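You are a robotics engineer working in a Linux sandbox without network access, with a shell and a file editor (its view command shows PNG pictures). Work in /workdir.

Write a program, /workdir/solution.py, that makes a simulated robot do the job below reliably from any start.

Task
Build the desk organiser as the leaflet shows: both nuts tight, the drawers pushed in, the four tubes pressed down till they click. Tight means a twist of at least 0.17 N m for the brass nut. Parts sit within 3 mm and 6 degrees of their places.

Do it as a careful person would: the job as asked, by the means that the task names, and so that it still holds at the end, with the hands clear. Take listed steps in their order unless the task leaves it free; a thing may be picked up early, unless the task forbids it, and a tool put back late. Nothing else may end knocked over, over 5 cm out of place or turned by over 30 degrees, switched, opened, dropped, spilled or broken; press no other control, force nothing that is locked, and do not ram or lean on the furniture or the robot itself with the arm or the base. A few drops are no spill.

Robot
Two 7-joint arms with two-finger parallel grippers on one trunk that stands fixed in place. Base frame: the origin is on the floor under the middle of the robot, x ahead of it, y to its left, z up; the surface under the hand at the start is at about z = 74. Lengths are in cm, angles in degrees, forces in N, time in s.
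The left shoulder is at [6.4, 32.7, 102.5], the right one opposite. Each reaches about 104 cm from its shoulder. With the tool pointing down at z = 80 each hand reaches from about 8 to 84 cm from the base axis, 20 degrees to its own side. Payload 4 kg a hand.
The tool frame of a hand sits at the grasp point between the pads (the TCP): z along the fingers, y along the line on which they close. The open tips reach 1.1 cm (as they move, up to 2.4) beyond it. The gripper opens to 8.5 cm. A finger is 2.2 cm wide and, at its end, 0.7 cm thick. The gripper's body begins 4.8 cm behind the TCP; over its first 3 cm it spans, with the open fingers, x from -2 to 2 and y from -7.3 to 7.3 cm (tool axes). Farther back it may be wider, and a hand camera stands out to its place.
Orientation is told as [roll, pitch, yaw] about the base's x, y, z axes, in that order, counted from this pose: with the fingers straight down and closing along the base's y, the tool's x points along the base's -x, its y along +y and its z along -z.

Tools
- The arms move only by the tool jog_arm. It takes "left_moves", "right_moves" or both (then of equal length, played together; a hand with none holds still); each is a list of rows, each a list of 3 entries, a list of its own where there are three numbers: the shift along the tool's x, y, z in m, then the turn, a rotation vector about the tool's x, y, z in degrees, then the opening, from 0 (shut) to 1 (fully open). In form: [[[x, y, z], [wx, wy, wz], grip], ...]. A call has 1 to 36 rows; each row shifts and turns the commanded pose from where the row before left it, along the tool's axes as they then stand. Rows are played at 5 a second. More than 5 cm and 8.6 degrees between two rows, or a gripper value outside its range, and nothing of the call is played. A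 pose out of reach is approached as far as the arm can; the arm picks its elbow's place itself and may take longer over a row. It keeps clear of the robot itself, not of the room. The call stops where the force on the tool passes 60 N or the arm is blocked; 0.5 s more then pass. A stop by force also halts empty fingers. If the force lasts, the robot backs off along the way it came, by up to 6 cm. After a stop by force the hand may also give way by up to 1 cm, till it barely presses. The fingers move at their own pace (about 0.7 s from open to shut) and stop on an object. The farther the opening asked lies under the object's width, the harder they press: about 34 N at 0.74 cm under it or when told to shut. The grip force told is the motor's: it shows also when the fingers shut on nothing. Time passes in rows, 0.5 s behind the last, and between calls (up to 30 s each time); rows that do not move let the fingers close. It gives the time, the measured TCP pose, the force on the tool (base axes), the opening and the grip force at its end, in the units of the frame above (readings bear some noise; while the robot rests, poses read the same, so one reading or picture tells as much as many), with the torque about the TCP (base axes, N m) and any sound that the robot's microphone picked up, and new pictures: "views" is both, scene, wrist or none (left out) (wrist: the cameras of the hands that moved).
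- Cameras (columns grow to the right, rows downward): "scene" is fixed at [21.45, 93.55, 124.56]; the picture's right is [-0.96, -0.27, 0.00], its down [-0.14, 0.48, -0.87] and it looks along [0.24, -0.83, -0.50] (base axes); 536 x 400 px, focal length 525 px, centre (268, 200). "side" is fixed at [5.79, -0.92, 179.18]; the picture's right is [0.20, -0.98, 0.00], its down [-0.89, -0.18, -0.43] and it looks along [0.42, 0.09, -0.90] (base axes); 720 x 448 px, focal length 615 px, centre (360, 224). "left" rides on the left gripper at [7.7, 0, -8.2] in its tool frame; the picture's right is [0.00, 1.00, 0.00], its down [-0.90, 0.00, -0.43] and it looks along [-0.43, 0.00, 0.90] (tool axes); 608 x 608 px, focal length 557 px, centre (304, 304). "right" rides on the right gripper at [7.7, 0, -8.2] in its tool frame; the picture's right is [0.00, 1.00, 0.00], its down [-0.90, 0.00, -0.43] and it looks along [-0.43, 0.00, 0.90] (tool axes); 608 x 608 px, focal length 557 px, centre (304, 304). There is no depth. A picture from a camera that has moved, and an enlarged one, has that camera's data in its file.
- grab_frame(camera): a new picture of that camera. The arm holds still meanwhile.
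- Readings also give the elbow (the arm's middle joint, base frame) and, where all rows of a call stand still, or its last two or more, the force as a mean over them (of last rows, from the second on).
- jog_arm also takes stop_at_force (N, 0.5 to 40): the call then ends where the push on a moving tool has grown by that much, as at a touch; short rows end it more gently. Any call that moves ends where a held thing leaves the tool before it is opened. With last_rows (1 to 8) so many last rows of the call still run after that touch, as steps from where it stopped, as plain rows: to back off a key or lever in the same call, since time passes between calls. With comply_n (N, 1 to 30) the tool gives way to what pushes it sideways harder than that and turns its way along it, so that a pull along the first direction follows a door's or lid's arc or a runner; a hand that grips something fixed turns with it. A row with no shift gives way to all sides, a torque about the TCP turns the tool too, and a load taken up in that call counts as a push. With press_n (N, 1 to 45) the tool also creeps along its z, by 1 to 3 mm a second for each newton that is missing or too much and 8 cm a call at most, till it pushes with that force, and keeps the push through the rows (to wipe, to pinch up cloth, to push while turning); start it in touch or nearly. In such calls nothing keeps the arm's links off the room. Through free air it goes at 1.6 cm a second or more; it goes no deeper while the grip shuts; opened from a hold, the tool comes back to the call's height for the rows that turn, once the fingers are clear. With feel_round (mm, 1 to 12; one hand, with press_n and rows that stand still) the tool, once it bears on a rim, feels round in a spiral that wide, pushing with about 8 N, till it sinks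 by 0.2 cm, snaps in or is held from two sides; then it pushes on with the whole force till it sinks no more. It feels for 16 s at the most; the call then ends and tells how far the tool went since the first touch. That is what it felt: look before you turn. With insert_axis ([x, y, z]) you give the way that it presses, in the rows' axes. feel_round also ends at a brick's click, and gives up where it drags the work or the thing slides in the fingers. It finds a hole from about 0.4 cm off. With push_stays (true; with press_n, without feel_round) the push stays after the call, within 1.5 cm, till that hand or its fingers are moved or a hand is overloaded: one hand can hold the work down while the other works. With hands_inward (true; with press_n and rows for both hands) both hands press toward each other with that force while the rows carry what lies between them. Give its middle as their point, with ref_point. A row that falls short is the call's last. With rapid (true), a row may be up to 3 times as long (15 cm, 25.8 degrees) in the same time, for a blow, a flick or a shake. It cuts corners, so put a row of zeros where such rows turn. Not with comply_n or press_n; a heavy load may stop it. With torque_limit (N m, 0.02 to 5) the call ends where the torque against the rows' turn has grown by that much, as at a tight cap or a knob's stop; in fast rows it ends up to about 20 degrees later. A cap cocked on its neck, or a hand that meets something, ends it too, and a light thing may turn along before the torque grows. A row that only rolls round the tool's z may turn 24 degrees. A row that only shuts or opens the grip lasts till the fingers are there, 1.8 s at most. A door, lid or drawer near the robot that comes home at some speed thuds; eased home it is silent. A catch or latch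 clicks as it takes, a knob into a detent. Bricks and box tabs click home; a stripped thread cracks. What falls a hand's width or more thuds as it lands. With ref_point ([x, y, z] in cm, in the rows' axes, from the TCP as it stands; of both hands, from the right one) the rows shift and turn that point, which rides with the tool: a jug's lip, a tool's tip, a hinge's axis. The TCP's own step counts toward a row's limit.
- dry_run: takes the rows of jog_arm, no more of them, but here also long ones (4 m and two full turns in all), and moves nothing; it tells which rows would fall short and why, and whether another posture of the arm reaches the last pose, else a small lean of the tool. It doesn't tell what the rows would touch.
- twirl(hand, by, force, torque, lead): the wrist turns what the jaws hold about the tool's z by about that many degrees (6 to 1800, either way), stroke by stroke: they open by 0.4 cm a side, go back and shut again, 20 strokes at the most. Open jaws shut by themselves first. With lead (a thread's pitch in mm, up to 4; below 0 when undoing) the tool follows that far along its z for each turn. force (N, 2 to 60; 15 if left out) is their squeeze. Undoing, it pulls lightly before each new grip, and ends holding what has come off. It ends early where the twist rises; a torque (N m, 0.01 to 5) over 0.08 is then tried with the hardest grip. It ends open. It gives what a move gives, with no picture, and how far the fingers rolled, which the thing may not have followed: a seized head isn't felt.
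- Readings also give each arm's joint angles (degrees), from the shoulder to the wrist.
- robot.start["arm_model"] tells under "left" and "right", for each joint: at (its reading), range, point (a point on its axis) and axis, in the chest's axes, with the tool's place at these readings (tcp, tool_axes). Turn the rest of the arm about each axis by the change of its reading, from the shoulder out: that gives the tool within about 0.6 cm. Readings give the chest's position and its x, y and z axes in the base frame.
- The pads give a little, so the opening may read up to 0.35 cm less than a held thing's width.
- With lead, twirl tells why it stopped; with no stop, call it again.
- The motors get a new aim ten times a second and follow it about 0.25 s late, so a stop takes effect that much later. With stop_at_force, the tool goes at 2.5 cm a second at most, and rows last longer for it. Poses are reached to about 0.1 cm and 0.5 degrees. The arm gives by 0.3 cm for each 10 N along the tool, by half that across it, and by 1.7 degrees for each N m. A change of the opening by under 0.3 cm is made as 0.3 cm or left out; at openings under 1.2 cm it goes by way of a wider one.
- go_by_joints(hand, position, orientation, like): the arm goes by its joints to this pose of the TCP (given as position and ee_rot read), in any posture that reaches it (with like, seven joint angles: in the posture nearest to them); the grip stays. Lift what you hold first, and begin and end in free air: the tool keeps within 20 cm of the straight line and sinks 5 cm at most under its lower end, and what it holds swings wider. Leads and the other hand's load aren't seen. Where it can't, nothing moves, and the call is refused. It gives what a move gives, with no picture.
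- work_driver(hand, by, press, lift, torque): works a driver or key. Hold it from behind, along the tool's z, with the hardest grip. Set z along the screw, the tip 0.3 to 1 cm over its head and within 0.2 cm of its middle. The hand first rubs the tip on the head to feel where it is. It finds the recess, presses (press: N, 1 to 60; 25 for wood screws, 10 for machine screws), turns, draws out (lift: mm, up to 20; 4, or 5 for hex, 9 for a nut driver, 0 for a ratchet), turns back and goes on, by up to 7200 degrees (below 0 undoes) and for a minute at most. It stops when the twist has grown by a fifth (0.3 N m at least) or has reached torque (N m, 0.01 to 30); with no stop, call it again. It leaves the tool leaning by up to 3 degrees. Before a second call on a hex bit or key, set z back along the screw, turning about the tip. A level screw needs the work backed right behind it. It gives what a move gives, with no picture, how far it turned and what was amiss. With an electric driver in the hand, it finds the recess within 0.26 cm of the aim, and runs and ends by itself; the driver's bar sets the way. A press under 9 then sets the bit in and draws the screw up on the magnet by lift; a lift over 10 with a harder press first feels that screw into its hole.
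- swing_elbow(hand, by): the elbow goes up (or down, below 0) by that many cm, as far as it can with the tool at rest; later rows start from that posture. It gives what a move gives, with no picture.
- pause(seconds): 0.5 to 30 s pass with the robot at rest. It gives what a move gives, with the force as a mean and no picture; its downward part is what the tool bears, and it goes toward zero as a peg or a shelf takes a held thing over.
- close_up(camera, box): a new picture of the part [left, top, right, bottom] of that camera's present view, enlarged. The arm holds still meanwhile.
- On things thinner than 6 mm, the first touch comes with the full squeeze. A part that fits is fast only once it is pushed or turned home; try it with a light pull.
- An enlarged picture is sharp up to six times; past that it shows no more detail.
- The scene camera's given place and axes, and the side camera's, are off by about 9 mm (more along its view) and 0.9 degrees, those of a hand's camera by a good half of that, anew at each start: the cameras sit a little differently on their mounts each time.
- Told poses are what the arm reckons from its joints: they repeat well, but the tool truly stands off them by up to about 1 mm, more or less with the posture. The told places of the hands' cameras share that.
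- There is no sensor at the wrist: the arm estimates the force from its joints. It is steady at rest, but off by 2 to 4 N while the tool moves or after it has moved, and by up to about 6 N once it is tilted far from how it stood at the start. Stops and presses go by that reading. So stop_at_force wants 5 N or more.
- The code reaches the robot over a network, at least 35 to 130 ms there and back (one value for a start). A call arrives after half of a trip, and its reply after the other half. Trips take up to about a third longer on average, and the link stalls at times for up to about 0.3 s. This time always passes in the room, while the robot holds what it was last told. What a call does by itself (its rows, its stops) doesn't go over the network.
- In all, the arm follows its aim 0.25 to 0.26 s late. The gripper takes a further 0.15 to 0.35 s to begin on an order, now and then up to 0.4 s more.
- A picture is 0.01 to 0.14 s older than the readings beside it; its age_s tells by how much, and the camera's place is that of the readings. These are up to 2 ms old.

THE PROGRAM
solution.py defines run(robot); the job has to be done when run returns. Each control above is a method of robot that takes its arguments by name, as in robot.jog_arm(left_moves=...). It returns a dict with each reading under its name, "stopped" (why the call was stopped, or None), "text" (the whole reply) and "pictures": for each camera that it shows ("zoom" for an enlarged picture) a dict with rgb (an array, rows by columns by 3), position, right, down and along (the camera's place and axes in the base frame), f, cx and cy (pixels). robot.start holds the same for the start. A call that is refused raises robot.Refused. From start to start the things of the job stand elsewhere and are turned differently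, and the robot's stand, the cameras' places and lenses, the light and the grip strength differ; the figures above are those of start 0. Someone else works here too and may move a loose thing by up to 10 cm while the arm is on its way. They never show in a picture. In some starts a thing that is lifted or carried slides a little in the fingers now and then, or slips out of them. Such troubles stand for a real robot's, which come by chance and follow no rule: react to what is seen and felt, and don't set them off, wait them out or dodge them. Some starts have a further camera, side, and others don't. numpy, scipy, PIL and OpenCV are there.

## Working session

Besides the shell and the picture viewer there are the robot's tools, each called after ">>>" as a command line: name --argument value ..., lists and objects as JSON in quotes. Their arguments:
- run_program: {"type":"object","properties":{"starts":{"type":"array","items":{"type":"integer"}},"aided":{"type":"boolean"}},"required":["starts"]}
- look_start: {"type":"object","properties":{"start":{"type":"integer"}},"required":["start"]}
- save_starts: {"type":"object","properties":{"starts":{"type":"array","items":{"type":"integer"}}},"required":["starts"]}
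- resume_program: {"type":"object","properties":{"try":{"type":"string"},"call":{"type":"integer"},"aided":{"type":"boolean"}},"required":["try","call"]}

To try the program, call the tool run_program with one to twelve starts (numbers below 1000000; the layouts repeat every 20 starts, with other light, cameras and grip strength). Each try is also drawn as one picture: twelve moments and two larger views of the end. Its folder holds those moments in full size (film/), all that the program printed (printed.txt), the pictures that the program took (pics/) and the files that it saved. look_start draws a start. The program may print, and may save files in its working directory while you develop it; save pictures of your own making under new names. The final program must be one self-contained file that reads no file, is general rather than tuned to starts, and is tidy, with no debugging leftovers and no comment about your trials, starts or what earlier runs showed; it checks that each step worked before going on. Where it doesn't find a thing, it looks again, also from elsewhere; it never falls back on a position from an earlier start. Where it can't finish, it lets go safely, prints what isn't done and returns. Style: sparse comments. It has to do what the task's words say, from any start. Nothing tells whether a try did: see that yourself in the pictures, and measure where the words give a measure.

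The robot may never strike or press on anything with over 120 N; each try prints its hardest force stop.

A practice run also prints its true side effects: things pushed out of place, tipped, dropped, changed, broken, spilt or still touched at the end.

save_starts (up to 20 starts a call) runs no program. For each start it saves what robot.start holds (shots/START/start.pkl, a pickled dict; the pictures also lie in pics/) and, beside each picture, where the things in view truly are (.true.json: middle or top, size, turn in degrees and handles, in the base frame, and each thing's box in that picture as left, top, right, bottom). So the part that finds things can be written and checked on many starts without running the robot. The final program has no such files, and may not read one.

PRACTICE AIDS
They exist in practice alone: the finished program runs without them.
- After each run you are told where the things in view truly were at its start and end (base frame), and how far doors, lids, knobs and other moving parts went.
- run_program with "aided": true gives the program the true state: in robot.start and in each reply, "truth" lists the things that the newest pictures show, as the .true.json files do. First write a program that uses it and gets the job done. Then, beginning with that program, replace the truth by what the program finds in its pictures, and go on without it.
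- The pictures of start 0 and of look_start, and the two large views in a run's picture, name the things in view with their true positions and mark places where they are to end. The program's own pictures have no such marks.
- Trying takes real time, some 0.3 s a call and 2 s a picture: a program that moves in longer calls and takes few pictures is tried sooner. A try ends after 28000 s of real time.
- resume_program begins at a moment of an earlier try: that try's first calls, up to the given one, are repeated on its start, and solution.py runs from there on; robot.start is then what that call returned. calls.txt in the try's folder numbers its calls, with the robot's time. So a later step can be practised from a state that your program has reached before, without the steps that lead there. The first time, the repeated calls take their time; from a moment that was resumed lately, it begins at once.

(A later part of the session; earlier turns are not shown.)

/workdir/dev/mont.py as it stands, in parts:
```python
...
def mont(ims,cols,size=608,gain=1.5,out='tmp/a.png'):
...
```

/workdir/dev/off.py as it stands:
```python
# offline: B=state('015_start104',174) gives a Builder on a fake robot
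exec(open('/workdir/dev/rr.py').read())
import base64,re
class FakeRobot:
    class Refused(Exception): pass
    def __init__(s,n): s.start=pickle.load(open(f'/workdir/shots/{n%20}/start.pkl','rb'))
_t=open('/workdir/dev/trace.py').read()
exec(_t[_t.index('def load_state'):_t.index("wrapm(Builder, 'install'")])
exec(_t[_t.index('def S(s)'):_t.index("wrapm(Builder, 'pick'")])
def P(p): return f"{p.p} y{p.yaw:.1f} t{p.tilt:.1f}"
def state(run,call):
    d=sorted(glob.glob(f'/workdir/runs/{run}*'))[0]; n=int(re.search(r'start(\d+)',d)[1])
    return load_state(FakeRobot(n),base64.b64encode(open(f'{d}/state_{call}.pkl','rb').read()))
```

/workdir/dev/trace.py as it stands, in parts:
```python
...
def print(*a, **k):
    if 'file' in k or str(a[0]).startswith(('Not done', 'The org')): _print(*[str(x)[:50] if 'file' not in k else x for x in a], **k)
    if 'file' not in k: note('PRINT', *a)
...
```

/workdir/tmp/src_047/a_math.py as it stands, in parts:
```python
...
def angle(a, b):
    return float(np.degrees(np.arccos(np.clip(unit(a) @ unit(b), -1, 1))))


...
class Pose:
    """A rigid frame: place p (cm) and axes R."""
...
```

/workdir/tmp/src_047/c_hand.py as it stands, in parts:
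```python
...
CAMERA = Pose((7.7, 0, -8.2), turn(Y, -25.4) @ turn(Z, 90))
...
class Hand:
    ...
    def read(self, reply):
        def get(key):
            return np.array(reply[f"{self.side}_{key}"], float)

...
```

>>> run_program --starts '[210,211,212,213,214,215,216,217,218,219]'

```text
start 210: the program ran to its end; ended at 1451 s after 577 calls; force stops 0; side effects: none; picture: runs/050_start210/film.png
truly, at the start (base frame, cm): organiser floor middle [45.1, -8.8, 77.6], turned -89.0 degrees; handled deck middle [29.5, -8.5, 77.9], turned -90.0 degrees; side wall middle [47.3, 26.7, 77.4], turned -91.0 degrees; side wall middle [47.3, 22.2, 77.4], turned -91.0 degrees; side wall middle [47.2, 17.7, 77.4], turned -91.0 degrees; little drawer middle [32.3, -30.8, 77.2], turned -180.0 degrees; little drawer middle [30.3, -42.4, 77.2], turned 88.0 degrees; forked cheek middle [35.8, 26.9, 77.1], turned -91.0 degrees; forked cheek middle [35.8, 22.4, 77.1], turned -91.0 degrees; tape reel middle [34.7, 13.4, 76.9], turned -91.0 degrees; note divider middle [47.2, 11.2, 78.6], turned -91.0 degrees; brass nut middle [28.8, 28.8, 76.0], turned -74.0 degrees; brass nut middle [28.3, 19.9, 76.0], turned 89.0 degrees; pencil tube middle [49.0, -40.3, 79.4], turned 90.0 degrees; pencil tube middle [49.0, -29.1, 79.4], turned 90.0 degrees; pencil tube middle [38.8, -53.3, 75.5], turned 180.0 degrees
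truly, at the end (base frame, cm): organiser floor middle [45.1, -8.7, 77.6], turned -89.0 degrees; handled deck middle [46.0, -8.7, 83.4], turned -89.0 degrees; side wall middle [45.8, 1.3, 77.4], turned -89.0 degrees; side wall middle [46.0, -8.7, 77.4], turned -89.0 degrees; side wall middle [46.1, -18.7, 77.4], turned -90.0 degrees; little drawer middle [44.8, -3.8, 77.2], turned -89.0 degrees; little drawer middle [44.9, -13.8, 77.2], turned -89.0 degrees; forked cheek middle [46.0, -14.3, 82.2], turned -89.0 degrees; forked cheek middle [46.0, -11.5, 82.2], turned -89.0 degrees; tape reel middle [46.0, -12.9, 83.5], turned -89.0 degrees; note divider middle [46.0, -16.9, 83.7], turned -89.0 degrees; brass nut middle [48.1, -20.6, 81.1], turned -37.0 degrees; brass nut middle [47.8, 3.2, 81.1], turned -34.0 degrees; pencil tube middle [48.6, -1.0, 84.5], turned 61.0 degrees; pencil tube middle [48.6, -5.7, 84.5], turned 121.0 degrees; pencil tube middle [43.2, -1.0, 83.0], turned 31.0 degrees
The organiser is built.

start 211: the program ran to its end; ended at 1451 s after 561 calls; force stops 0; side effects: none; picture: runs/050_start211/film.png
truly, at the start (base frame, cm): organiser floor middle [44.0, 1.3, 77.6], turned -90.0 degrees; handled deck middle [29.9, 1.9, 77.9], turned -88.0 degrees; side wall middle [47.6, 38.1, 77.4], turned -97.0 degrees; side wall middle [47.0, 33.6, 77.4], turned -97.0 degrees; side wall middle [46.5, 29.1, 77.4], turned -97.0 degrees; little drawer middle [34.3, -21.4, 77.2], turned -90.0 degrees; little drawer middle [31.8, -34.0, 77.2], turned -134.0 degrees; forked cheek middle [36.1, 39.4, 77.1], turned -97.0 degrees; forked cheek middle [35.6, 34.9, 77.1], turned -97.0 degrees; tape reel middle [33.6, 26.1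, 76.9], turned -97.0 degrees; note divider middle [45.8, 22.7, 78.6], turned -97.0 degrees; brass nut middle [30.8, 35.5, 76.0], turned -10.0 degrees; brass nut middle [30.0, 31.2, 76.0], turned 1.0 degrees; pencil tube middle [49.0, -30.3, 79.4], turned 90.0 degrees; pencil tube middle [49.0, -19.1, 79.4], turned 90.0 degrees; pencil tube middle [43.3, -42.6, 75.5], turned -167.0 degrees
truly, at the end (base frame, cm): organiser floor middle [44.2, 1.3, 77.6], turned -89.0 degrees; handled deck middle [45.0, 1.3, 83.4], turned -89.0 degrees; side wall middle [44.9, 11.3, 77.4], turned -89.0 degrees; side wall middle [45.0, 1.3, 77.4], turned -89.0 degrees; side wall middle [45.2, -8.7, 77.4], turned -89.0 degrees; little drawer middle [43.8, 6.3, 77.2], turned -89.0 degrees; little drawer middle [43.9, -3.6, 77.2], turned -89.0 degrees; forked cheek middle [45.1, -4.3, 82.2], turned -89.0 degrees; forked cheek middle [45.1, -1.4, 82.2], turned -89.0 degrees; tape reel middle [45.1, -2.8, 83.5], turned -89.0 degrees; note divider middle [45.1, -6.9, 83.7], turned -89.0 degrees; brass nut middle [47.1, -10.5, 81.1], turned 39.0 degrees; brass nut middle [46.9, 13.3, 81.1], turned 176.0 degrees; pencil tube middle [47.6, 9.1, 84.5], turned 53.0 degrees; pencil tube middle [47.7, 4.4, 84.5], turned 121.0 degrees; pencil tube middle [42.2, 9.0, 83.0], turned 45.0 degrees
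The organiser is built.

start 212: the program ran to its end; ended at 1556 s after 676 calls; force stops 0; side effects: none; picture: runs/050_start212/film.png
truly, at the start (base frame, cm): organiser floor middle [60.7, 11.0, 77.6], turned -90.0 degrees; handled deck middle [45.0, 11.0, 77.9], turned -90.0 degrees; side wall middle [63.7, 48.3, 77.4], turned -88.0 degrees; side wall middle [63.8, 43.8, 77.4], turned -88.0 degrees; side wall middle [64.0, 39.3, 77.4], turned -88.0 degrees; little drawer middle [49.3, -11.4, 77.2], turned -90.0 degrees; little drawer middle [47.2, -25.6, 77.2], turned 20.0 degrees; forked cheek middle [52.2, 47.9, 77.1], turned -88.0 degrees; forked cheek middle [52.3, 43.4, 77.1], turned -88.0 degrees; tape reel middle [51.7, 34.3, 76.9], turned -88.0 degrees; note divider middle [64.2, 32.8, 78.6], turned -88.0 degrees; brass nut middle [44.7, 46.6, 76.0], turned 92.0 degrees; brass nut middle [53.5, 39.4, 76.0], turned 89.0 degrees; pencil tube middle [64.0, -20.3, 79.4], turned 90.0 degrees; pencil tube middle [64.0, -9.1, 79.4], turned 90.0 degrees; pencil tube middle [60.3, -33.8, 75.5], turned 155.0 degrees
truly, at the end (base frame, cm): organiser floor middle [60.5, 11.0, 77.6], turned -91.0 degrees; handled deck middle [61.3, 11.0, 83.4], turned -91.0 degrees; side wall middle [61.5, 20.9, 77.4], turned -91.0 degrees; side wall middle [61.3, 10.9, 77.4], turned -91.0 degrees; side wall middle [61.2, 1.0, 77.4], turned -91.0 degrees; little drawer middle [60.3, 16.1, 77.2], turned -91.0 degrees; little drawer middle [60.1, 5.9, 77.2], turned -91.0 degrees; forked cheek middle [61.2, 5.3, 82.2], turned -91.0 degrees; forked cheek middle [61.3, 8.1, 82.2], turned -91.0 degrees; tape reel middle [61.2, 6.7, 83.5],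 turned -91.0 degrees; note divider middle [61.2, 2.8, 83.7], turned -91.0 degrees; brass nut middle [63.1, -1.0, 81.1], turned 137.0 degrees; brass nut middle [63.5, 22.8, 81.1], turned 87.0 degrees; pencil tube middle [64.1, 18.6, 84.5], turned 88.0 degrees; pencil tube middle [64.1, 13.9, 84.5], turned 134.0 degrees; pencil tube middle [58.7, 18.7, 83.0], turned 30.0 degrees
The organiser is built.

start 213: the program ran to its end; ended at 1319 s after 547 calls; force stops 0; side effects: none; picture: runs/050_start213/film.png
truly, at the start (base frame, cm): organiser floor middle [45.7, -9.0, 77.6], turned -90.0 degrees; handled deck middle [30.0, -9.0, 77.9], turned -90.0 degrees; side wall middle [46.3, 27.2, 77.4], turned -88.0 degrees; side wall middle [46.5, 22.8, 77.4], turned -88.0 degrees; side wall middle [46.6, 18.3, 77.4], turned -88.0 degrees; little drawer middle [32.9, -32.3, 77.2], turned -89.0 degrees; little drawer middle [36.7, -44.1, 77.2], turned 84.0 degrees; forked cheek middle [34.8, 26.9, 77.1], turned -88.0 degrees; forked cheek middle [35.0, 22.4, 77.1], turned -88.0 degrees; tape reel middle [34.2, 13.4, 76.9], turned -88.0 degrees; note divider middle [46.8, 11.8, 78.6], turned -88.0 degrees; brass nut middle [27.4, 25.7, 76.0], turned 92.0 degrees; brass nut middle [27.5, 19.7, 76.0], turned 92.0 degrees; pencil tube middle [55.1, -46.9, 75.5], turned -16.0 degrees; pencil tube middle [47.6, -29.8, 79.4], turned 91.0 degrees; pencil tube middle [47.7, -35.4, 77.9], turned 91.0 degrees
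truly, at the end (base frame, cm): organiser floor middle [45.6, -8.9, 77.6], turned -90.0 degrees; handled deck middle [46.5, -8.9, 83.4], turned -90.0 degrees; side wall middle [46.4, 1.1, 77.4], turned -90.0 degrees; side wall middle [46.4, -8.9, 77.4], turned -90.0 degrees; side wall middle [46.5, -18.9, 77.4], turned -90.0 degrees; little drawer middle [45.3, -3.9, 77.2], turned -90.0 degrees; little drawer middle [45.3, -13.9, 77.2], turned -90.0 degrees; forked cheek middle [46.5, -14.5, 82.2], turned -89.0 degrees; forked cheek middle [46.5, -11.7, 82.2], turned -90.0 degrees; tape reel middle [46.4, -13.1, 83.5], turned -89.0 degrees; note divider middle [46.5, -17.1, 83.7], turned -89.0 degrees; brass nut middle [48.5, -20.8, 81.1], turned 122.0 degrees; brass nut middle [48.4, 3.0, 81.1], turned 51.0 degrees; pencil tube middle [49.1, -1.2, 84.5], turned 53.0 degrees; pencil tube middle [49.2, -5.9, 84.5], turned 121.0 degrees; pencil tube middle [43.7, -1.2, 83.0], turned 91.0 degrees
The organiser is built.

start 214: the program ran to its end; ended at 1264 s after 529 calls; force stops 0; side effects: none; picture: runs/050_start214/film.png
truly, at the start (base frame, cm): organiser floor middle [59.0, 11.3, 77.6], turned -91.0 degrees; handled deck middle [45.0, 11.0, 77.9], turned -90.0 degrees; side wall middle [62.1, 47.3, 77.4], turned -89.0 degrees; side wall middle [62.1, 42.8, 77.4], turned -89.0 degrees; side wall middle [62.2, 38.3, 77.4], turned -89.0 degrees; little drawer middle [46.5, -10.4, 77.2], turned 164.0 degrees; little drawer middle [46.2, -28.1, 77.2], turned -65.0 degrees; forked cheek middle [50.6, 47.2, 77.1], turned -89.0 degrees; forked cheek middle [50.6, 42.7, 77.1], turned -89.0 degrees; tape reel middle [49.7, 33.7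, 76.9], turned -89.0 degrees; note divider middle [62.2, 31.8, 78.6], turned -89.0 degrees; brass nut middle [52.9, 39.0, 76.0], turned -29.0 degrees; brass nut middle [43.3, 51.5, 75.2], turned -6.0 degrees; pencil tube middle [64.1, -19.8, 79.4], turned 91.0 degrees; pencil tube middle [63.8, -8.6, 79.4], turned 91.0 degrees; pencil tube middle [64.0, -14.2, 77.9], turned 91.0 degrees
truly, at the end (base frame, cm): organiser floor middle [58.9, 11.3, 77.6], turned -91.0 degrees; handled deck middle [59.8, 11.3, 83.4], turned -91.0 degrees; side wall middle [59.9, 21.3, 77.4], turned -91.0 degrees; side wall middle [59.8, 11.3, 77.4], turned -91.0 degrees; side wall middle [59.7, 1.3, 77.4], turned -91.0 degrees; little drawer middle [58.7, 16.4, 77.2], turned -91.0 degrees; little drawer middle [58.6, 6.3, 77.2], turned -91.0 degrees; forked cheek middle [59.8, 5.7, 82.2], turned -90.0 degrees; forked cheek middle [59.8, 8.5, 82.2], turned -91.0 degrees; tape reel middle [59.8, 7.1, 83.5], turned -90.0 degrees; note divider middle [59.7, 3.1, 83.7], turned -90.0 degrees; brass nut middle [62.0, 23.2, 81.1], turned -45.0 degrees; brass nut middle [61.6, -0.6, 81.1], turned 19.0 degrees; pencil tube middle [62.6, 19.0, 84.5], turned 136.0 degrees; pencil tube middle [62.5, 14.3, 84.5], turned 121.0 degrees; pencil tube middle [57.2, 19.0, 83.0], turned 61.0 degrees
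The organiser is built.

start 215: the program ran to its end; ended at 1433 s after 579 calls; force stops 0; side effects: none; picture: runs/050_start215/film.png
truly, at the start (base frame, cm): organiser floor middle [61.9, 1.7, 77.6], turned -87.0 degrees; handled deck middle [45.0, 1.0, 77.9], turned -90.0 degrees; side wall middle [63.4, 38.2, 77.4], turned -95.0 degrees; side wall middle [63.0, 33.7, 77.4], turned -95.0 degrees; side wall middle [62.7, 29.2, 77.4], turned -95.0 degrees; little drawer middle [44.2, -24.1, 77.2], turned -44.0 degrees; little drawer middle [49.2, -39.3, 77.2], turned -76.0 degrees; forked cheek middle [51.9, 39.1, 77.1], turned -95.0 degrees; forked cheek middle [51.6, 34.7, 77.1], turned -95.0 degrees; tape reel middle [49.8, 25.8, 76.9], turned -95.0 degrees; note divider middle [62.1, 22.7, 78.6], turned -95.0 degrees; brass nut middle [46.6, 36.5, 76.0], turned 171.0 degrees; brass nut middle [43.9, 32.8, 76.0], turned 85.0 degrees; pencil tube middle [65.6, -29.0, 79.4], turned 100.0 degrees; pencil tube middle [63.8, -17.9, 79.4], turned 100.0 degrees; pencil tube middle [58.7, -41.4, 75.5], turned -81.0 degrees
truly, at the end (base frame, cm): organiser floor middle [62.0, 1.7, 77.6], turned -87.0 degrees; handled deck middle [62.8, 1.8, 83.4], turned -87.0 degrees; side wall middle [62.4, 11.8, 77.4], turned -87.0 degrees; side wall middle [62.8, 1.8, 77.4], turned -87.0 degrees; side wall middle [63.3, -8.2, 77.4], turned -87.0 degrees; little drawer middle [61.4, 6.8, 77.2], turned -87.0 degrees; little drawer middle [61.9, -3.2, 77.2], turned -87.0 degrees; forked cheek middle [63.1, -3.8, 82.2], turned -87.0 degrees; forked cheek middle [63.0, -1.0, 82.2], turned -87.0 degrees; tape reel middle [63.0, -2.4, 83.5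], turned -87.0 degrees; note divider middle [63.2, -6.4, 83.7], turned -87.0 degrees; brass nut middle [65.3, -10.0, 81.1], turned -141.0 degrees; brass nut middle [64.3, 13.8, 81.1], turned -87.0 degrees; pencil tube middle [65.2, 9.6, 84.5], turned 148.0 degrees; pencil tube middle [65.4, 4.9, 84.5], turned 133.0 degrees; pencil tube middle [59.8, 9.4, 83.0], turned 19.0 degrees
The organiser is built.

start 216: the program ran to its end; ended at 1312 s after 539 calls; force stops 0; side effects: none; picture: runs/050_start216/film.png
truly, at the start (base frame, cm): organiser floor middle [57.0, -4.1, 77.6], turned -84.0 degrees; handled deck middle [41.1, -3.7, 77.9], turned -92.0 degrees; side wall middle [55.9, 32.9, 77.4], turned -88.0 degrees; side wall middle [56.1, 28.4, 77.4], turned -88.0 degrees; side wall middle [56.2, 23.9, 77.4], turned -88.0 degrees; little drawer middle [40.8, -28.6, 77.2], turned -169.0 degrees; little drawer middle [50.7, -40.5, 77.2], turned 178.0 degrees; forked cheek middle [44.4, 32.5, 77.1], turned -88.0 degrees; forked cheek middle [44.6, 28.0, 77.1], turned -88.0 degrees; tape reel middle [43.9, 19.0, 76.9], turned -88.0 degrees; note divider middle [56.4, 17.4, 78.6], turned -88.0 degrees; brass nut middle [39.1, 30.7, 76.0], turned -58.0 degrees; brass nut middle [37.1, 25.3, 76.0], turned 92.0 degrees; pencil tube middle [61.5, -35.5, 79.4], turned 94.0 degrees; pencil tube middle [60.6, -24.3, 79.4], turned 94.0 degrees; pencil tube middle [61.0, -29.9, 77.9], turned 94.0 degrees
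truly, at the end (base frame, cm): organiser floor middle [57.2, -4.1, 77.6], turned -84.0 degrees; handled deck middle [58.0, -4.0, 83.4], turned -84.0 degrees; side wall middle [57.0, 6.0, 77.4], turned -84.0 degrees; side wall middle [58.0, -4.0, 77.4], turned -84.0 degrees; side wall middle [59.1, -13.9, 77.4], turned -84.0 degrees; little drawer middle [56.3, 0.8, 77.2], turned -84.0 degrees; little drawer middle [57.4, -9.1, 77.2], turned -84.0 degrees; forked cheek middle [58.7, -9.5, 82.2], turned -84.0 degrees; forked cheek middle [58.4, -6.7, 82.2], turned -84.0 degrees; tape reel middle [58.5, -8.2, 83.4], turned -84.0 degrees; note divider middle [58.9, -12.1, 83.7], turned -84.0 degrees; brass nut middle [61.3, -15.6, 81.1], turned -145.0 degrees; brass nut middle [58.7, 8.0, 81.1], turned 61.0 degrees; pencil tube middle [59.9, 4.0, 84.5], turned 71.0 degrees; pencil tube middle [60.4, -0.7, 84.5], turned 131.0 degrees; pencil tube middle [54.5, 3.4, 83.0], turned 100.0 degrees
right drawer: the drawer is not where it was
The organiser is built.

start 217: the program ran to its end; ended at 1454 s after 605 calls; force stops 0; side effects: none; picture: runs/050_start217/film.png
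truly, at the start (base frame, cm): organiser floor middle [50.7, -4.0, 77.6], turned -90.0 degrees; handled deck middle [35.0, -4.0, 77.9], turned -90.0 degrees; side wall middle [53.6, 32.0, 77.4], turned -95.0 degrees; side wall middle [53.2, 27.5, 77.4], turned -95.0 degrees; side wall middle [52.9, 23.1, 77.4], turned -95.0 degrees; little drawer middle [39.3, -26.4, 77.2], turned -90.0 degrees; little drawer middle [35.1, -39.2, 77.2], turned 131.0 degrees; forked cheek middle [42.1, 32.9, 77.1], turned -95.0 degrees; forked cheek middle [41.8, 28.5, 77.1], turned -95.0 degrees; tape reel middle [40.0, 19.6, 76.9], turned -95.0 degrees; note divider middle [52.3, 16.6, 78.6], turned -95.0 degrees; brass nut middle [43.5, 39.2, 74.7], turned 177.0 degrees; brass nut middle [34.3, 30.7, 76.0], turned 58.0 degrees; pencil tube middle [54.0, -35.3, 79.4], turned 90.0 degrees; pencil tube middle [54.0, -24.1, 79.4], turned 90.0 degrees; pencil tube middle [56.0, -47.7, 75.5], turned -155.0 degrees
truly, at the end (base frame, cm): organiser floor middle [50.7, -3.9, 77.6], turned -90.0 degrees; handled deck middle [51.6, -3.9, 83.4], turned -90.0 degrees; side wall middle [51.5, 6.1, 77.4], turned -90.0 degrees; side wall middle [51.6, -3.9, 77.4], turned -90.0 degrees; side wall middle [51.6, -13.9, 77.4], turned -90.0 degrees; little drawer middle [50.4, 1.0, 77.2], turned -90.0 degrees; little drawer middle [50.4, -8.8, 77.2], turned -90.0 degrees; forked cheek middle [51.6, -9.5, 82.2], turned -90.0 degrees; forked cheek middle [51.6, -6.7, 82.2], turned -90.0 degrees; tape reel middle [51.7, -8.1, 83.5], turned -90.0 degrees; note divider middle [51.6, -12.1, 83.7], turned -90.0 degrees; brass nut middle [53.6, -15.8, 81.1], turned 84.0 degrees; brass nut middle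 [53.5, 8.0, 81.1], turned 23.0 degrees; pencil tube middle [54.2, 3.8, 84.5], turned 60.0 degrees; pencil tube middle [54.3, -0.9, 84.5], turned 120.0 degrees; pencil tube middle [48.8, 3.8, 83.0], turned 3.0 degrees
The organiser is built.

start 218: the program ran to its end; ended at 1603 s after 687 calls; force stops 0; side effects: none; picture: runs/050_start218/film.png
truly, at the start (base frame, cm): organiser floor middle [65.7, -4.0, 77.6], turned -90.0 degrees; handled deck middle [50.0, -4.0, 77.9], turned -90.0 degrees; side wall middle [66.7, 31.7, 77.4], turned -93.0 degrees; side wall middle [66.5, 27.2, 77.4], turned -93.0 degrees; side wall middle [66.3, 22.7, 77.4], turned -93.0 degrees; little drawer middle [52.1, -27.7, 77.2], turned 174.0 degrees; little drawer middle [55.0, -39.3, 77.2], turned -89.0 degrees; forked cheek middle [55.2, 32.3, 77.1], turned -93.0 degrees; forked cheek middle [55.0, 27.8, 77.1], turned -93.0 degrees; tape reel middle [53.5, 18.9, 76.9], turned -93.0 degrees; note divider middle [65.9, 16.2, 78.6], turned -93.0 degrees; brass nut middle [48.6, 34.0, 76.0], turned -69.0 degrees; brass nut middle [47.4, 25.7, 76.0], turned 87.0 degrees; pencil tube middle [69.6, -35.7, 79.4], turned 91.0 degrees; pencil tube middle [69.4, -24.5, 79.4], turned 91.0 degrees; pencil tube middle [61.9, -49.2, 75.5], turned -5.0 degrees
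truly, at the end (base frame, cm): organiser floor middle [65.8, -3.9, 77.6], turned -90.0 degrees; handled deck middle [66.7, -3.9, 83.4], turned -90.0 degrees; side wall middle [66.7, 6.1, 77.4], turned -90.0 degrees; side wall middle [66.7, -3.9, 77.4], turned -90.0 degrees; side wall middle [66.6, -13.9, 77.4], turned -90.0 degrees; little drawer middle [65.5, 1.2, 77.2], turned -90.0 degrees; little drawer middle [65.5, -8.9, 77.2], turned -90.0 degrees; forked cheek middle [66.7, -9.5, 82.2], turned -90.0 degrees; forked cheek middle [66.7, -6.7, 82.2], turned -90.0 degrees; tape reel middle [66.6, -8.1, 83.5], turned -90.0 degrees; note divider middle [66.7, -12.1, 83.7], turned -90.0 degrees; brass nut middle [68.6, -15.8, 81.1], turned -107.0 degrees; brass nut middle [68.7, 8.0, 81.1], turned -7.0 degrees; pencil tube middle [69.4, 3.8, 84.5], turned 136.0 degrees; pencil tube middle [69.4, -0.9, 84.5], turned 121.0 degrees; pencil tube middle [64.0, 3.8, 83.0], turned 135.0 degrees
right nut: the nut slipped out of the fingers
right nut: the nut slipped out of the fingers
The organiser is built.

start 219: the program ran to its end; ended at 1297 s after 547 calls; force stops 0; side effects: none; picture: runs/050_start219/film.png
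truly, at the start (base frame, cm): organiser floor middle [64.9, 11.7, 77.6], turned -94.0 degrees; handled deck middle [50.0, 11.0, 77.9], turned -90.0 degrees; side wall middle [67.7, 47.6, 77.4], turned -93.0 degrees; side wall middle [67.4, 43.1, 77.4], turned -93.0 degrees; side wall middle [67.2, 38.6, 77.4], turned -93.0 degrees; little drawer middle [54.5, -11.4, 77.2], turned -89.0 degrees; little drawer middle [49.2, -27.2, 77.2], turned -87.0 degrees; forked cheek middle [56.2, 48.3, 77.1], turned -93.0 degrees; forked cheek middle [56.0, 43.8, 77.1], turned -93.0 degrees; tape reel middle [54.4, 34.9, 76.9], turned -93.0 degrees; note divider middle [66.8, 32.2, 78.6], turned -93.0 degrees; brass nut middle [53.7, 40.5, 76.0], turned -83.0 degrees; brass nut middle [48.3, 41.8, 76.0], turned 87.0 degrees; pencil tube middle [69.4, -20.0, 79.4], turned 91.0 degrees; pencil tube middle [69.2, -8.8, 79.4], turned 91.0 degrees; pencil tube middle [59.5, -33.4, 75.5], turned 147.0 degrees
truly, at the end (base frame, cm): organiser floor middle [65.1, 11.8, 77.6], turned -94.0 degrees; handled deck middle [65.9, 11.8, 83.4], turned -94.0 degrees; side wall middle [66.6, 21.8, 77.4], turned -94.0 degrees; side wall middle [65.9, 11.8, 77.4], turned -94.0 degrees; side wall middle [65.2, 1.8, 77.4], turned -94.0 degrees; little drawer middle [65.1, 16.9, 77.2], turned -94.0 degrees; little drawer middle [64.4, 6.9, 77.2], turned -94.0 degrees; forked cheek middle [56.2, 48.3, 77.1], turned -93.0 degrees; forked cheek middle [56.0, 43.8, 77.1], turned -93.0 degrees; tape reel middle [54.4, 34.9, 76.9], turned -93.0 degrees; note divider middle [66.8, 32.2, 78.6], turned -93.0 degrees; brass nut middle [68.8, 23.5, 81.1], turned 85.0 degrees; brass nut middle [67.0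, -0.2, 81.1], turned 124.0 degrees; pencil tube middle [69.4, -20.0, 79.4], turned 91.0 degrees; pencil tube middle [69.2, -8.8, 79.4], turned 91.0 degrees; pencil tube middle [62.7, 20.8, 81.8], turned 172.0 degrees
yellow tube: the fingers missed the yellow
yellow tube: the yellow is not made out in the fingers
yellow tube: the yellow is not made out in the fingers
yellow tube: the yellow is not made out in the fingers
yellow tube: the yellow is not made out in the fingers
yellow tube: row 19 steps farther than a row can; nothing moved
yellow tube: the yellow is not made out in the fingers
yellow tube: the yellow is not made out in the fingers
yellow tube: the yellow does not sit at its place
yellow tube: given up
Not done: yellow tube, blue tube, pink tube, inner cheek, outer cheek, divider, reel
```

View /workdir/runs/050_start219/film.png

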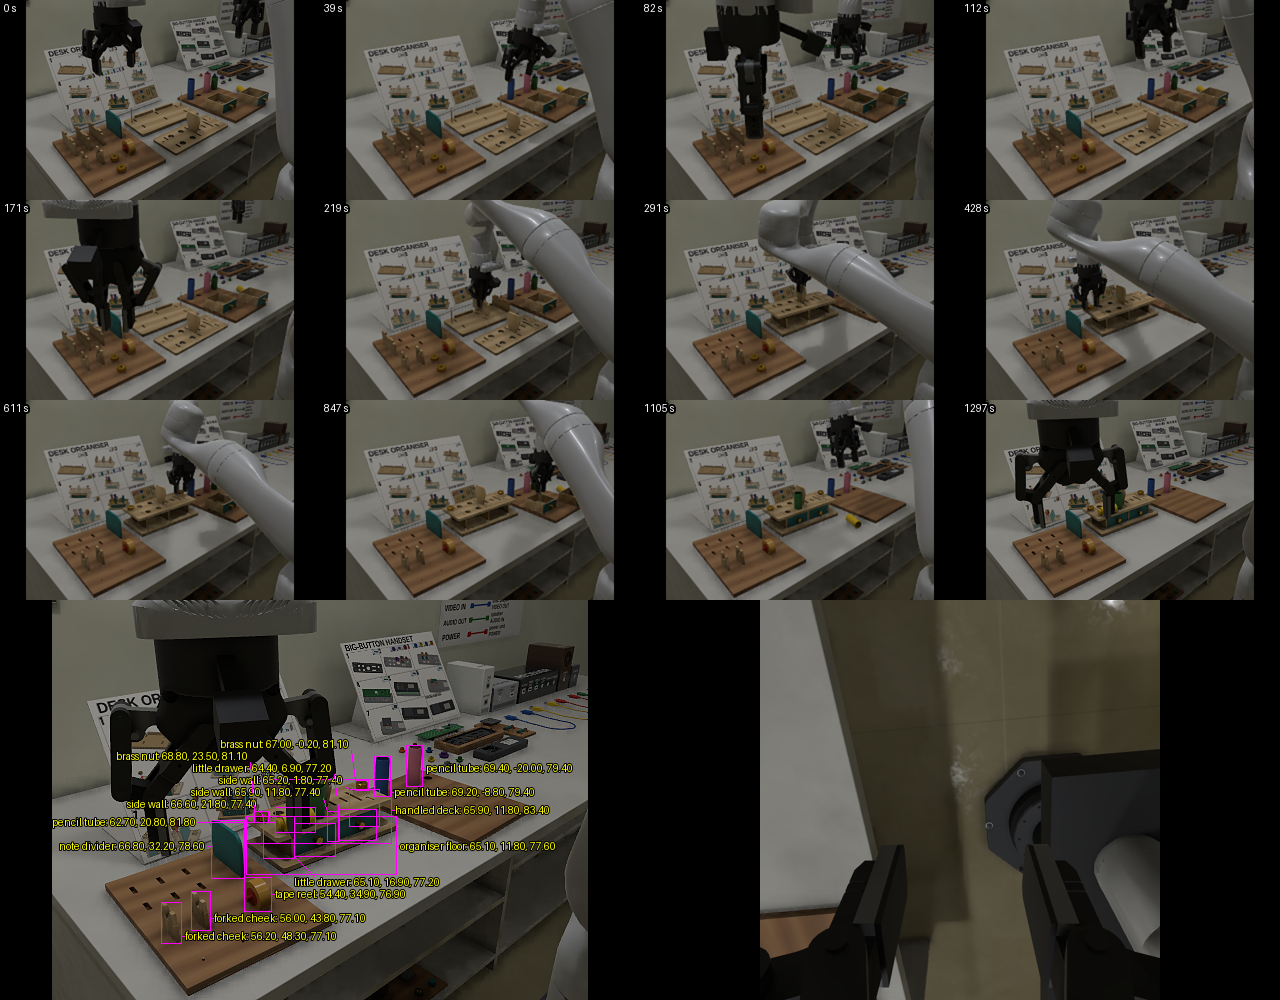

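```bash
cd /workdir && wc -l runs/050_start219/calls.txt && sed -n '385,400p' runs/050_start219/calls.txt | cut -c1-200; ls runs/050_start219/pics | grep png | tail -30 | tr '\n' ' '; cat dev/trace.py | head -80
```

```text
546 runs/050_start219/calls.txt
385 1051.5 s jog_arm
386 1051.6 s grab_frame
387 1052.5 s jog_arm
388 1054.2 s jog_arm
389 1055.4 s jog_arm
390 1056.6 s jog_arm
391 1056.6 s dry_run
392 1059.8 s jog_arm
393 1059.8 s grab_frame
394 1061.7 s jog_arm
395 1065.4 s jog_arm
396 1082.2 s go_by_joints
397 1082.2 s dry_run
398 1084.0 s jog_arm
399 1084.7 s jog_arm
400 1084.8 s grab_frame
418_right.png 421_right.png 426_right.png 428_right.png 435_right.png 442_left.png 444_left.png 446_left.png 461_left.png 464_left.png 467_left.png 470_left.png 473_left.png 481_right.png 483_right.png 490_right.png 497_left.png 506_right.png 510_left.png 519_right.png 523_left.png 532_right.png 537_left.png 551_right.png 555_left.png 564_right.png 568_left.png 577_right.png 581_left.png 588_right.png 

# ---- dev only ----
import pickle, time, traceback, os
np.set_printoptions(precision=2, suppress=True, linewidth=200)
LOG = open('log.txt', 'w')
T0 = time.process_time()
NOW = {'t': 0, 'calls': 0, 'pic': 0}
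def note(*a):
    print(f"[{NOW['t']:.0f} c{NOW['calls']} cpu{time.process_time()-T0:.0f}]", *a, file=LOG, flush=True)
def P(p): return f"{p.p} y{p.yaw:.1f} t{p.tilt:.1f}"
class Spy:
    def __init__(s, r): s.r = r; s.start = r.start; s.Refused = r.Refused
    def __getattr__(s, name):
        def f(**k):
            NOW['calls'] += 1
            try: r = getattr(s.r, name)(**k)
            except s.r.Refused as e:
                note('REFUSED', name, e); raise
            NOW['t'] = r.get('t', NOW['t']) or NOW['t']
            side = k.get('hand') or ('left' if 'left_moves' in k else 'right')
            extra = [l for l in r['text'].split('\n') if l.strip() and not l.startswith(('stops so far', 't:', 'left_', 'right_', 'chest', 'left joints', 'right joints'))]
            extra = [l.replace("the force on the tool changed by as much as was asked; the commanded pose now lies on the row's line, as far along as the tool got", 'FORCE') for l in extra]
            opts = {a: b for a, b in k.items() if not a.endswith('_moves') and a not in ('like', 'position', 'orientation', 'hand')}
            if name == 'grab_frame': NOW['truth'] = r.get('truth')
            elif name == 'dry_run':
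                if 'fall short' in r['text']: note('    dry', side, r['text'][:150].replace('\n', ' '))
            else:
                n = len(k.get(side + '_moves', []))
                note('   ' + ('!' if opts or extra else ' '), name[:5], side[0], n, opts or '', np.array(r[side + '_position']), np.array(r[side + '_ee_rot']), 'F', np.array(r[side + '_force']), 'w', r[side + '_width'], r[side + '_finger_force'],
                     'q', np.round(r[side + '_joint angles']).astype(int) if name != 'jog_arm' or n > 8 else '', extra or '')
            return r
        return f
VIEWS = []
_look = Hand.look
def look(self):
    v = _look(self); v.n = NOW['pic'] = len(VIEWS)
    VIEWS.append(dict(side=self.side, tool=(v.tool.p, v.tool.R), width=self.width, call=NOW['calls'], f=v.f, t=NOW['t'], truth=NOW.get('truth')))
    cv2.imwrite(f'v{v.n:03d}.png', v.rgb[..., ::-1]); note('  look', v.n, self.side, P(v.tool))
    return v
Hand.look = look
class _K(dict):
    def __missing__(s, k): return 'organiser'
KINDS = _K({id(s): k for k, s in SHAPES.items()})
FITS = []
def keep(fit, tag, before=None):
    FITS.append(dict(tag=tag, kind=KINDS[id(fit.shape)], pose=(fit.pose.p, fit.pose.R), views=[v.n for v in fit.views], cams=[(v.camera.p, v.camera.R) for v in fit.views], q=fit.quality, before=before and (before.p, before.R), members=[(KINDS[id(s)], p.p, p.R) for s, p in fit.shape.members],
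                     blockers=[(KINDS[id(s)] if id(s) in KINDS else round(2 * s.prisms[5].outline[:, 0].min(), 1), p.p, p.R, m) for s, p, m in fit.blockers]))
    note('  FIT', len(FITS) - 1, tag, KINDS[id(fit.shape)], [v.n for v in fit.views], P(fit.pose), f'q{fit.quality:.2f} s{fit.support:.2f} c{fit.colour:.2f} n{fit.count}', '' if before is None else f'd{before.offset(fit.pose)}')
def wrapm(cls, name, after=None, before=None):
    if not hasattr(cls, name): return
    g = getattr(cls, name)
    def f(self, *a, **k):
        c = before(self, *a, **k) if before else None
        r = g(self, *a, **k)
        if after: after(self, r, c, *a, **k)
        return r
    setattr(cls, name, f)
INFIND = [0]
def _b(s, *a, **k): INFIND[0] += 1
def _a(s, r, c, kind, *a, **k):
    INFIND[0] -= 1
    for f in r: keep(f, 'find')
    if not r: note('  find', kind, 'nothing')
wrapm(World, 'find', _a, _b)
wrapm(World, 'fit', lambda s, r, c, kind, pose, *a, **k: INFIND[0] or keep(r, 'fit', pose))
def _a2(s, r, c, kind, pose, *a, **k):
    INFIND[0] -= 1; INFIND[0] or keep(r, 'refit', pose)
wrapm(World, 'refit', _a2, _b)
def _a3(s, r, c, kind, fit, *a, **k):
    INFIND[0] -= 1
    if r is not fit and not INFIND[0]: keep(r, 'TWIN', fit.pose)
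wrapm(World, 'right_way_round', _a3, _b)
def _a4(s, r, c, *a, **k):
    INFIND[0] -= 1; f = min(BASES, key=lambda f: norm(f.pose.offset(s.floor.pose))); keep(f, 'base', c)
BASES = []
def _b4(s, *a, **k):
    INFIND[0] += 1; BASES.clear(); return s.floor.pose
_fix = Builder.fix_base
def fix_base(s, view):
```

```bash
cd /workdir && cat > tmp/t3.py <<'EOF'
exec(open('dev/off.py').read())
fs=sorted(glob.glob('runs/050_start219/pics/*.png'))
fs=[f for f in fs if int(os.path.basename(f).split('_')[0])>=385]
print([os.path.basename(f)[:-4] for f in fs])
mont([(os.path.basename(f)[:-4],np.array(Image.open(f).convert('RGB'))) for f in fs[:30]],6,300)
EOF
sed -i '1a import os' tmp/t3.py; python tmp/t3.py
```

```text
['392_right', '402_right', '408_right', '412_right', '415_right', '418_right', '421_right', '426_right', '428_right', '435_right', '442_left', '444_left', '446_left', '461_left', '464_left', '467_left', '470_left', '473_left', '481_right', '483_right', '490_right', '497_left', '506_right', '510_left', '519_right', '523_left', '532_right', '537_left', '551_right', '555_left', '564_right', '568_left', '577_right', '581_left', '588_right']
```

View /workdir/tmp/a.png

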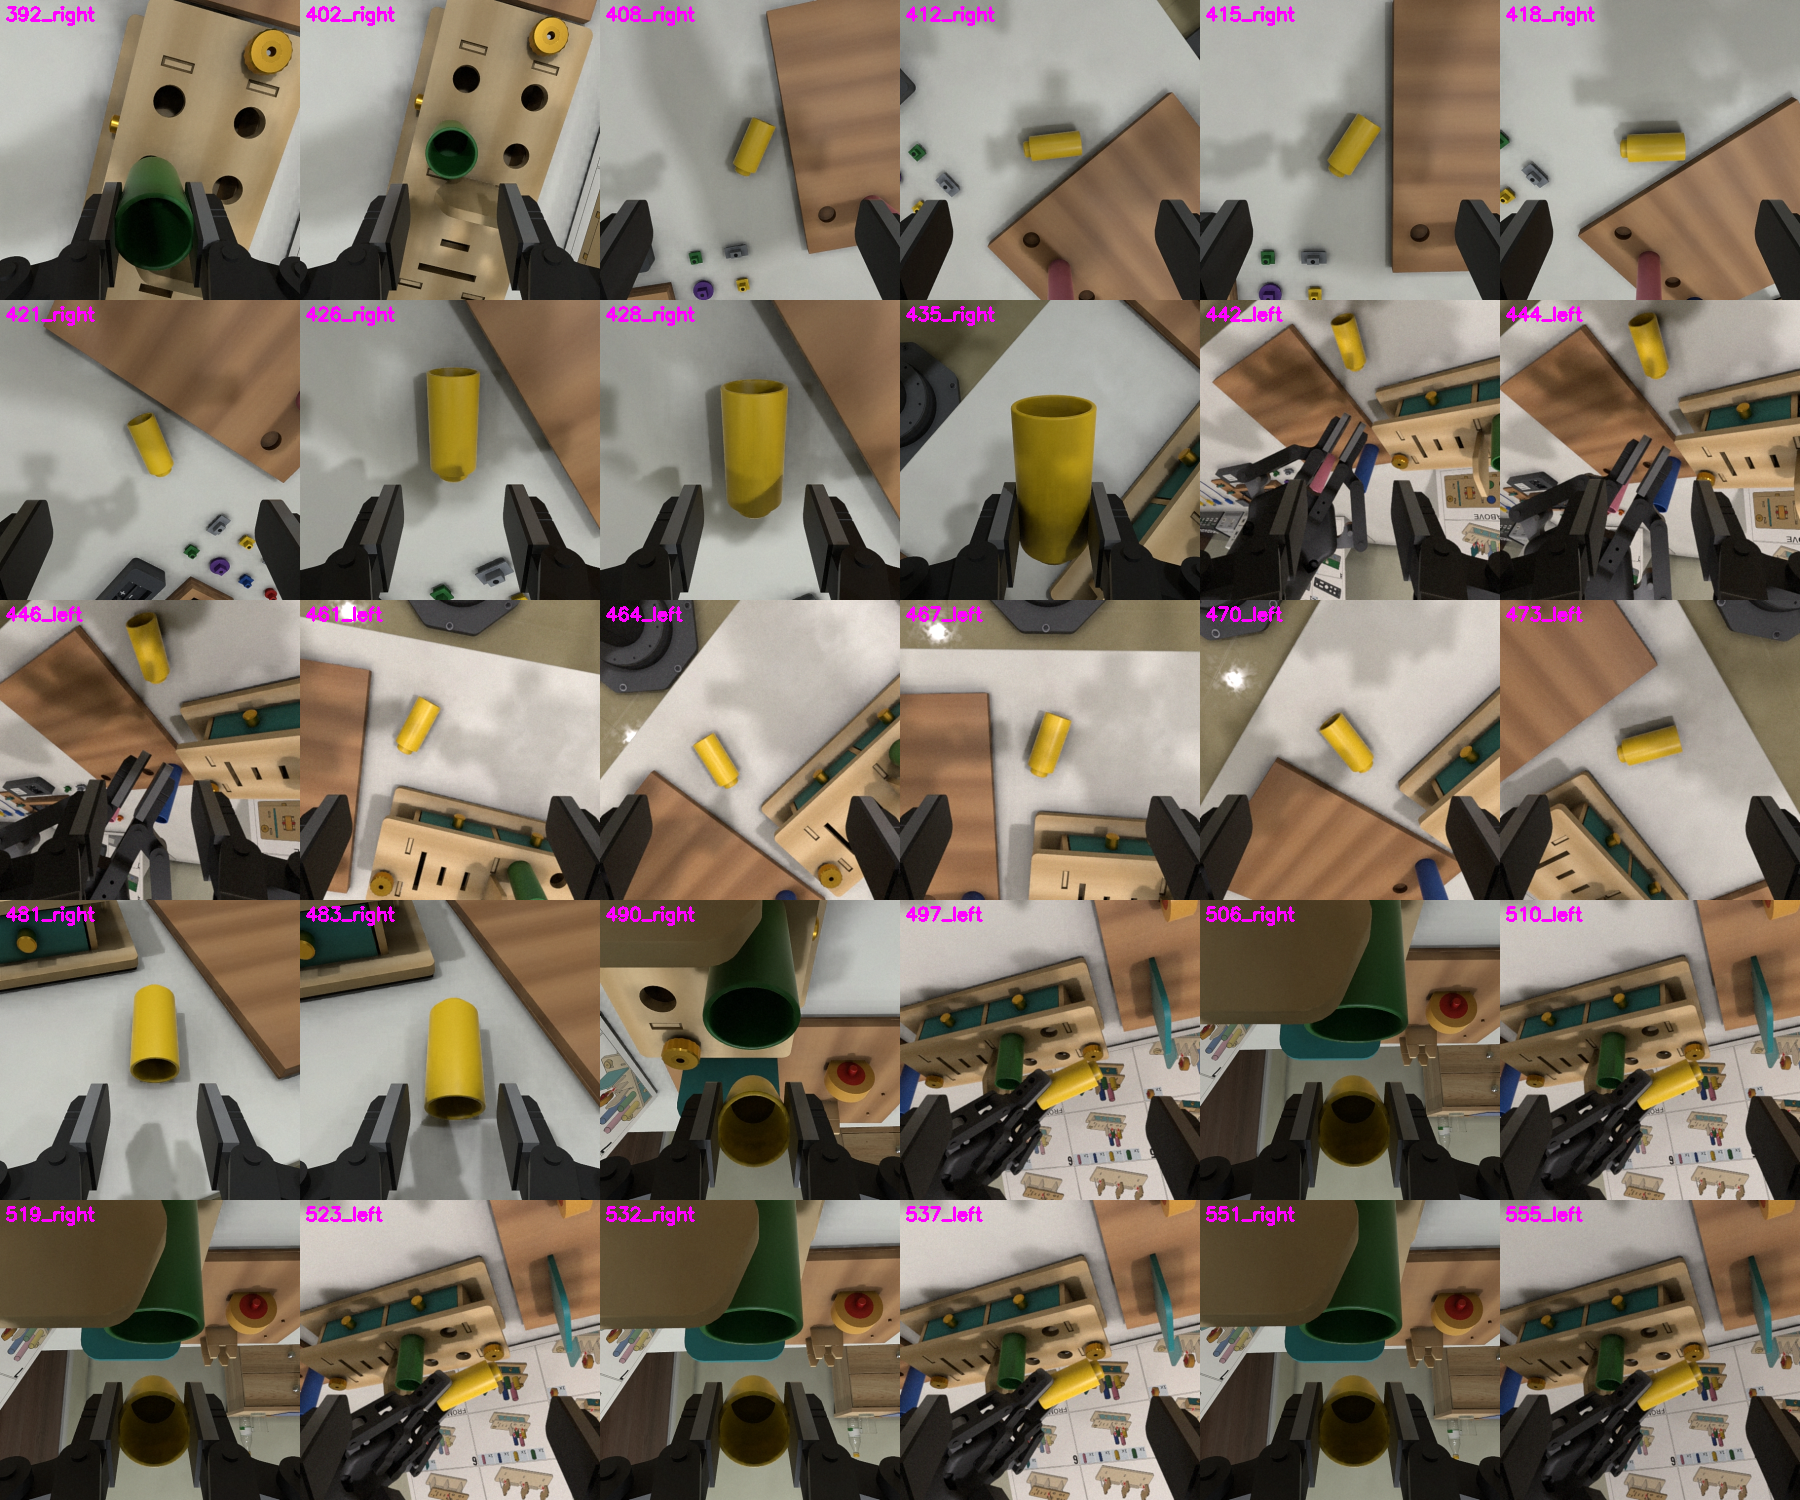

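```bash
cd /workdir && cat runs/050_start219/pics/481_right.json | head -c 600; echo; cat > tmp/t3.py <<'EOF'
exec(open('dev/off.py').read())
import os,json
for n in ('426_right','428_right','435_right','442_left','446_left','481_right','483_right','490_right','497_left','506_right','519_right','532_right','551_right','564_right','577_right','588_right'):
    j=json.load(open(f'runs/050_start219/pics/{n}.json'))
    c=j.get('camera',j)
    cam=Pose(c['position'],np.array([c['right'],c['down'],c['along']]).T)
    tool=cam@CAMERA.inv
    print(n,tool.p,'z',tool.R[:,2],'tilt %.0f'%angle(tool.R[:,2],-Z),'y',tool.R[:,1])
EOF
python tmp/t3.py; sed -n '404,470p' runs/050_start219/calls.txt | awk '{printf "%s %s %s | ", $1,$2,$4} END{print ""}'
```

```text
{"position": [38.05, 4.3, 89.86], "right": [-0.3203, -0.9474, -0.0021], "down": [-0.7574, 0.2573, -0.6001], "along": [0.5691, -0.1907, -0.7999], "f": 557.3, "cx": 304.0, "cy": 304.0, "age_s": 0.046}
426_right [ 60.43 -34.05  83.43] z [ 0.01 -0.01 -1.  ] tilt 1 y [0.55 0.84 0.  ]
428_right [ 60.44 -34.05  79.91] z [ 0.02 -0.01 -1.  ] tilt 1 y [ 0.55  0.84 -0.  ]
435_right [51.17  4.52 91.56] z [-0.23  0.49 -0.84] tilt 33 y [0.79 0.6  0.14]
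442_left [ 46.48  12.94 101.61] z [ 0.23 -0.5  -0.84] tilt 33 y [ 0.57  0.76 -0.3 ]
446_left [48.24  9.18 95.32] z [ 0.23 -0.5  -0.84] tilt 33 y [ 0.56  0.77 -0.3 ]
481_right [41.54  3.14 79.23] z [ 0.84 -0.28 -0.47] tilt 62 y [-0.32 -0.95 -0.  ]
483_right [44.56  2.1  77.63] z [ 0.83 -0.29 -0.47] tilt 62 y [-0.33 -0.95 -0.  ]
490_right [63.63 19.05 88.54] z [ 0.03  0.46 -0.89] tilt 28 y [-1.    0.07 -0.  ]
497_left [50.36 25.65 96.61] z [ 0.46 -0.2  -0.87] tilt 30 y [0.41 0.91 0.  ]
506_right [63.72 18.42 89.5 ] z [ 0.05  0.74 -0.67] tilt 48 y [-1.    0.07  0.  ]
519_right [63.66 18.18 89.5 ] z [ 0.05  0.74 -0.67] tilt 48 y [-1.    0.07  0.  ]
532_right [63.7  18.39 89.42] z [ 0.07  0.73 -0.68] tilt 48 y [-0.99  0.1   0.  ]
551_right [63.69 18.34 89.4 ] z [ 0.08  0.73 -0.68] tilt 47 y [-1.   0.1 -0. ]
564_right [63.6  18.34 89.43] z [ 0.06  0.74 -0.67] tilt 48 y [-1.    0.08  0.  ]
577_right [63.59 18.28 89.44] z [ 0.06  0.73 -0.68] tilt 47 y [-1.    0.09  0.  ]
588_right [63.16 13.63 89.7 ] z [ 0.06  0.73 -0.68] tilt 47 y [-1.    0.09  0.  ]
404 1086.6 grab_frame | 405 1087.5 jog_arm | 406 1089.2 jog_arm | 407 1090.4 jog_arm | 408 1091.8 jog_arm | 409 1092.8 pause | 410 1093.9 pause | 411 1095.2 jog_arm | 412 1096.5 jog_arm | 413 1097.8 jog_arm | 414 1098.0 dry_run | 415 1102.1 jog_arm | 416 1102.2 dry_run | 417 1105.2 jog_arm | 418 1105.2 grab_frame | 419 1105.3 dry_run | 420 1108.0 jog_arm | 421 1108.1 grab_frame | 422 1112.6 dry_run | 423 1115.2 jog_arm | 424 1115.3 grab_frame | 425 1115.4 dry_run | 426 1118.1 jog_arm | 427 1118.2 grab_frame | 428 1118.3 dry_run | 429 1122.2 jog_arm | 430 1122.3 grab_frame | 431 1128.2 jog_arm | 432 1128.6 dry_run | 433 1133.7 jog_arm | 434 1138.2 jog_arm | 435 1145.3 go_by_joints | 436 1145.4 dry_run | 437 1149.8 jog_arm | 438 1149.9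 grab_frame | 439 1151.0 jog_arm | 440 1151.1 grab_frame | 441 1152.1 jog_arm | 442 1153.9 jog_arm | 443 1155.0 jog_arm | 444 1156.2 jog_arm | 445 1156.3 dry_run | 446 1161.4 jog_arm | 447 1161.5 grab_frame | 448 1163.4 jog_arm | 449 1166.8 jog_arm | 450 1178.1 go_by_joints | 451 1178.2 dry_run | 452 1179.9 jog_arm | 453 1180.0 grab_frame | 454 1182.3 pause | 455 1183.3 pause | 456 1184.5 jog_arm | 457 1185.3 jog_arm | 458 1185.4 dry_run | 459 1188.4 jog_arm | 460 1188.5 dry_run | 461 1190.2 jog_arm | 462 1190.2 grab_frame | 463 1191.7 jog_arm | 464 1191.8 dry_run | 465 1194.7 jog_arm | 466 1194.8 grab_frame | 467 1197.2 pause | 468 1198.2 pause | 469 1199.4 jog_arm | 470 1200.2 jog_arm | 
```

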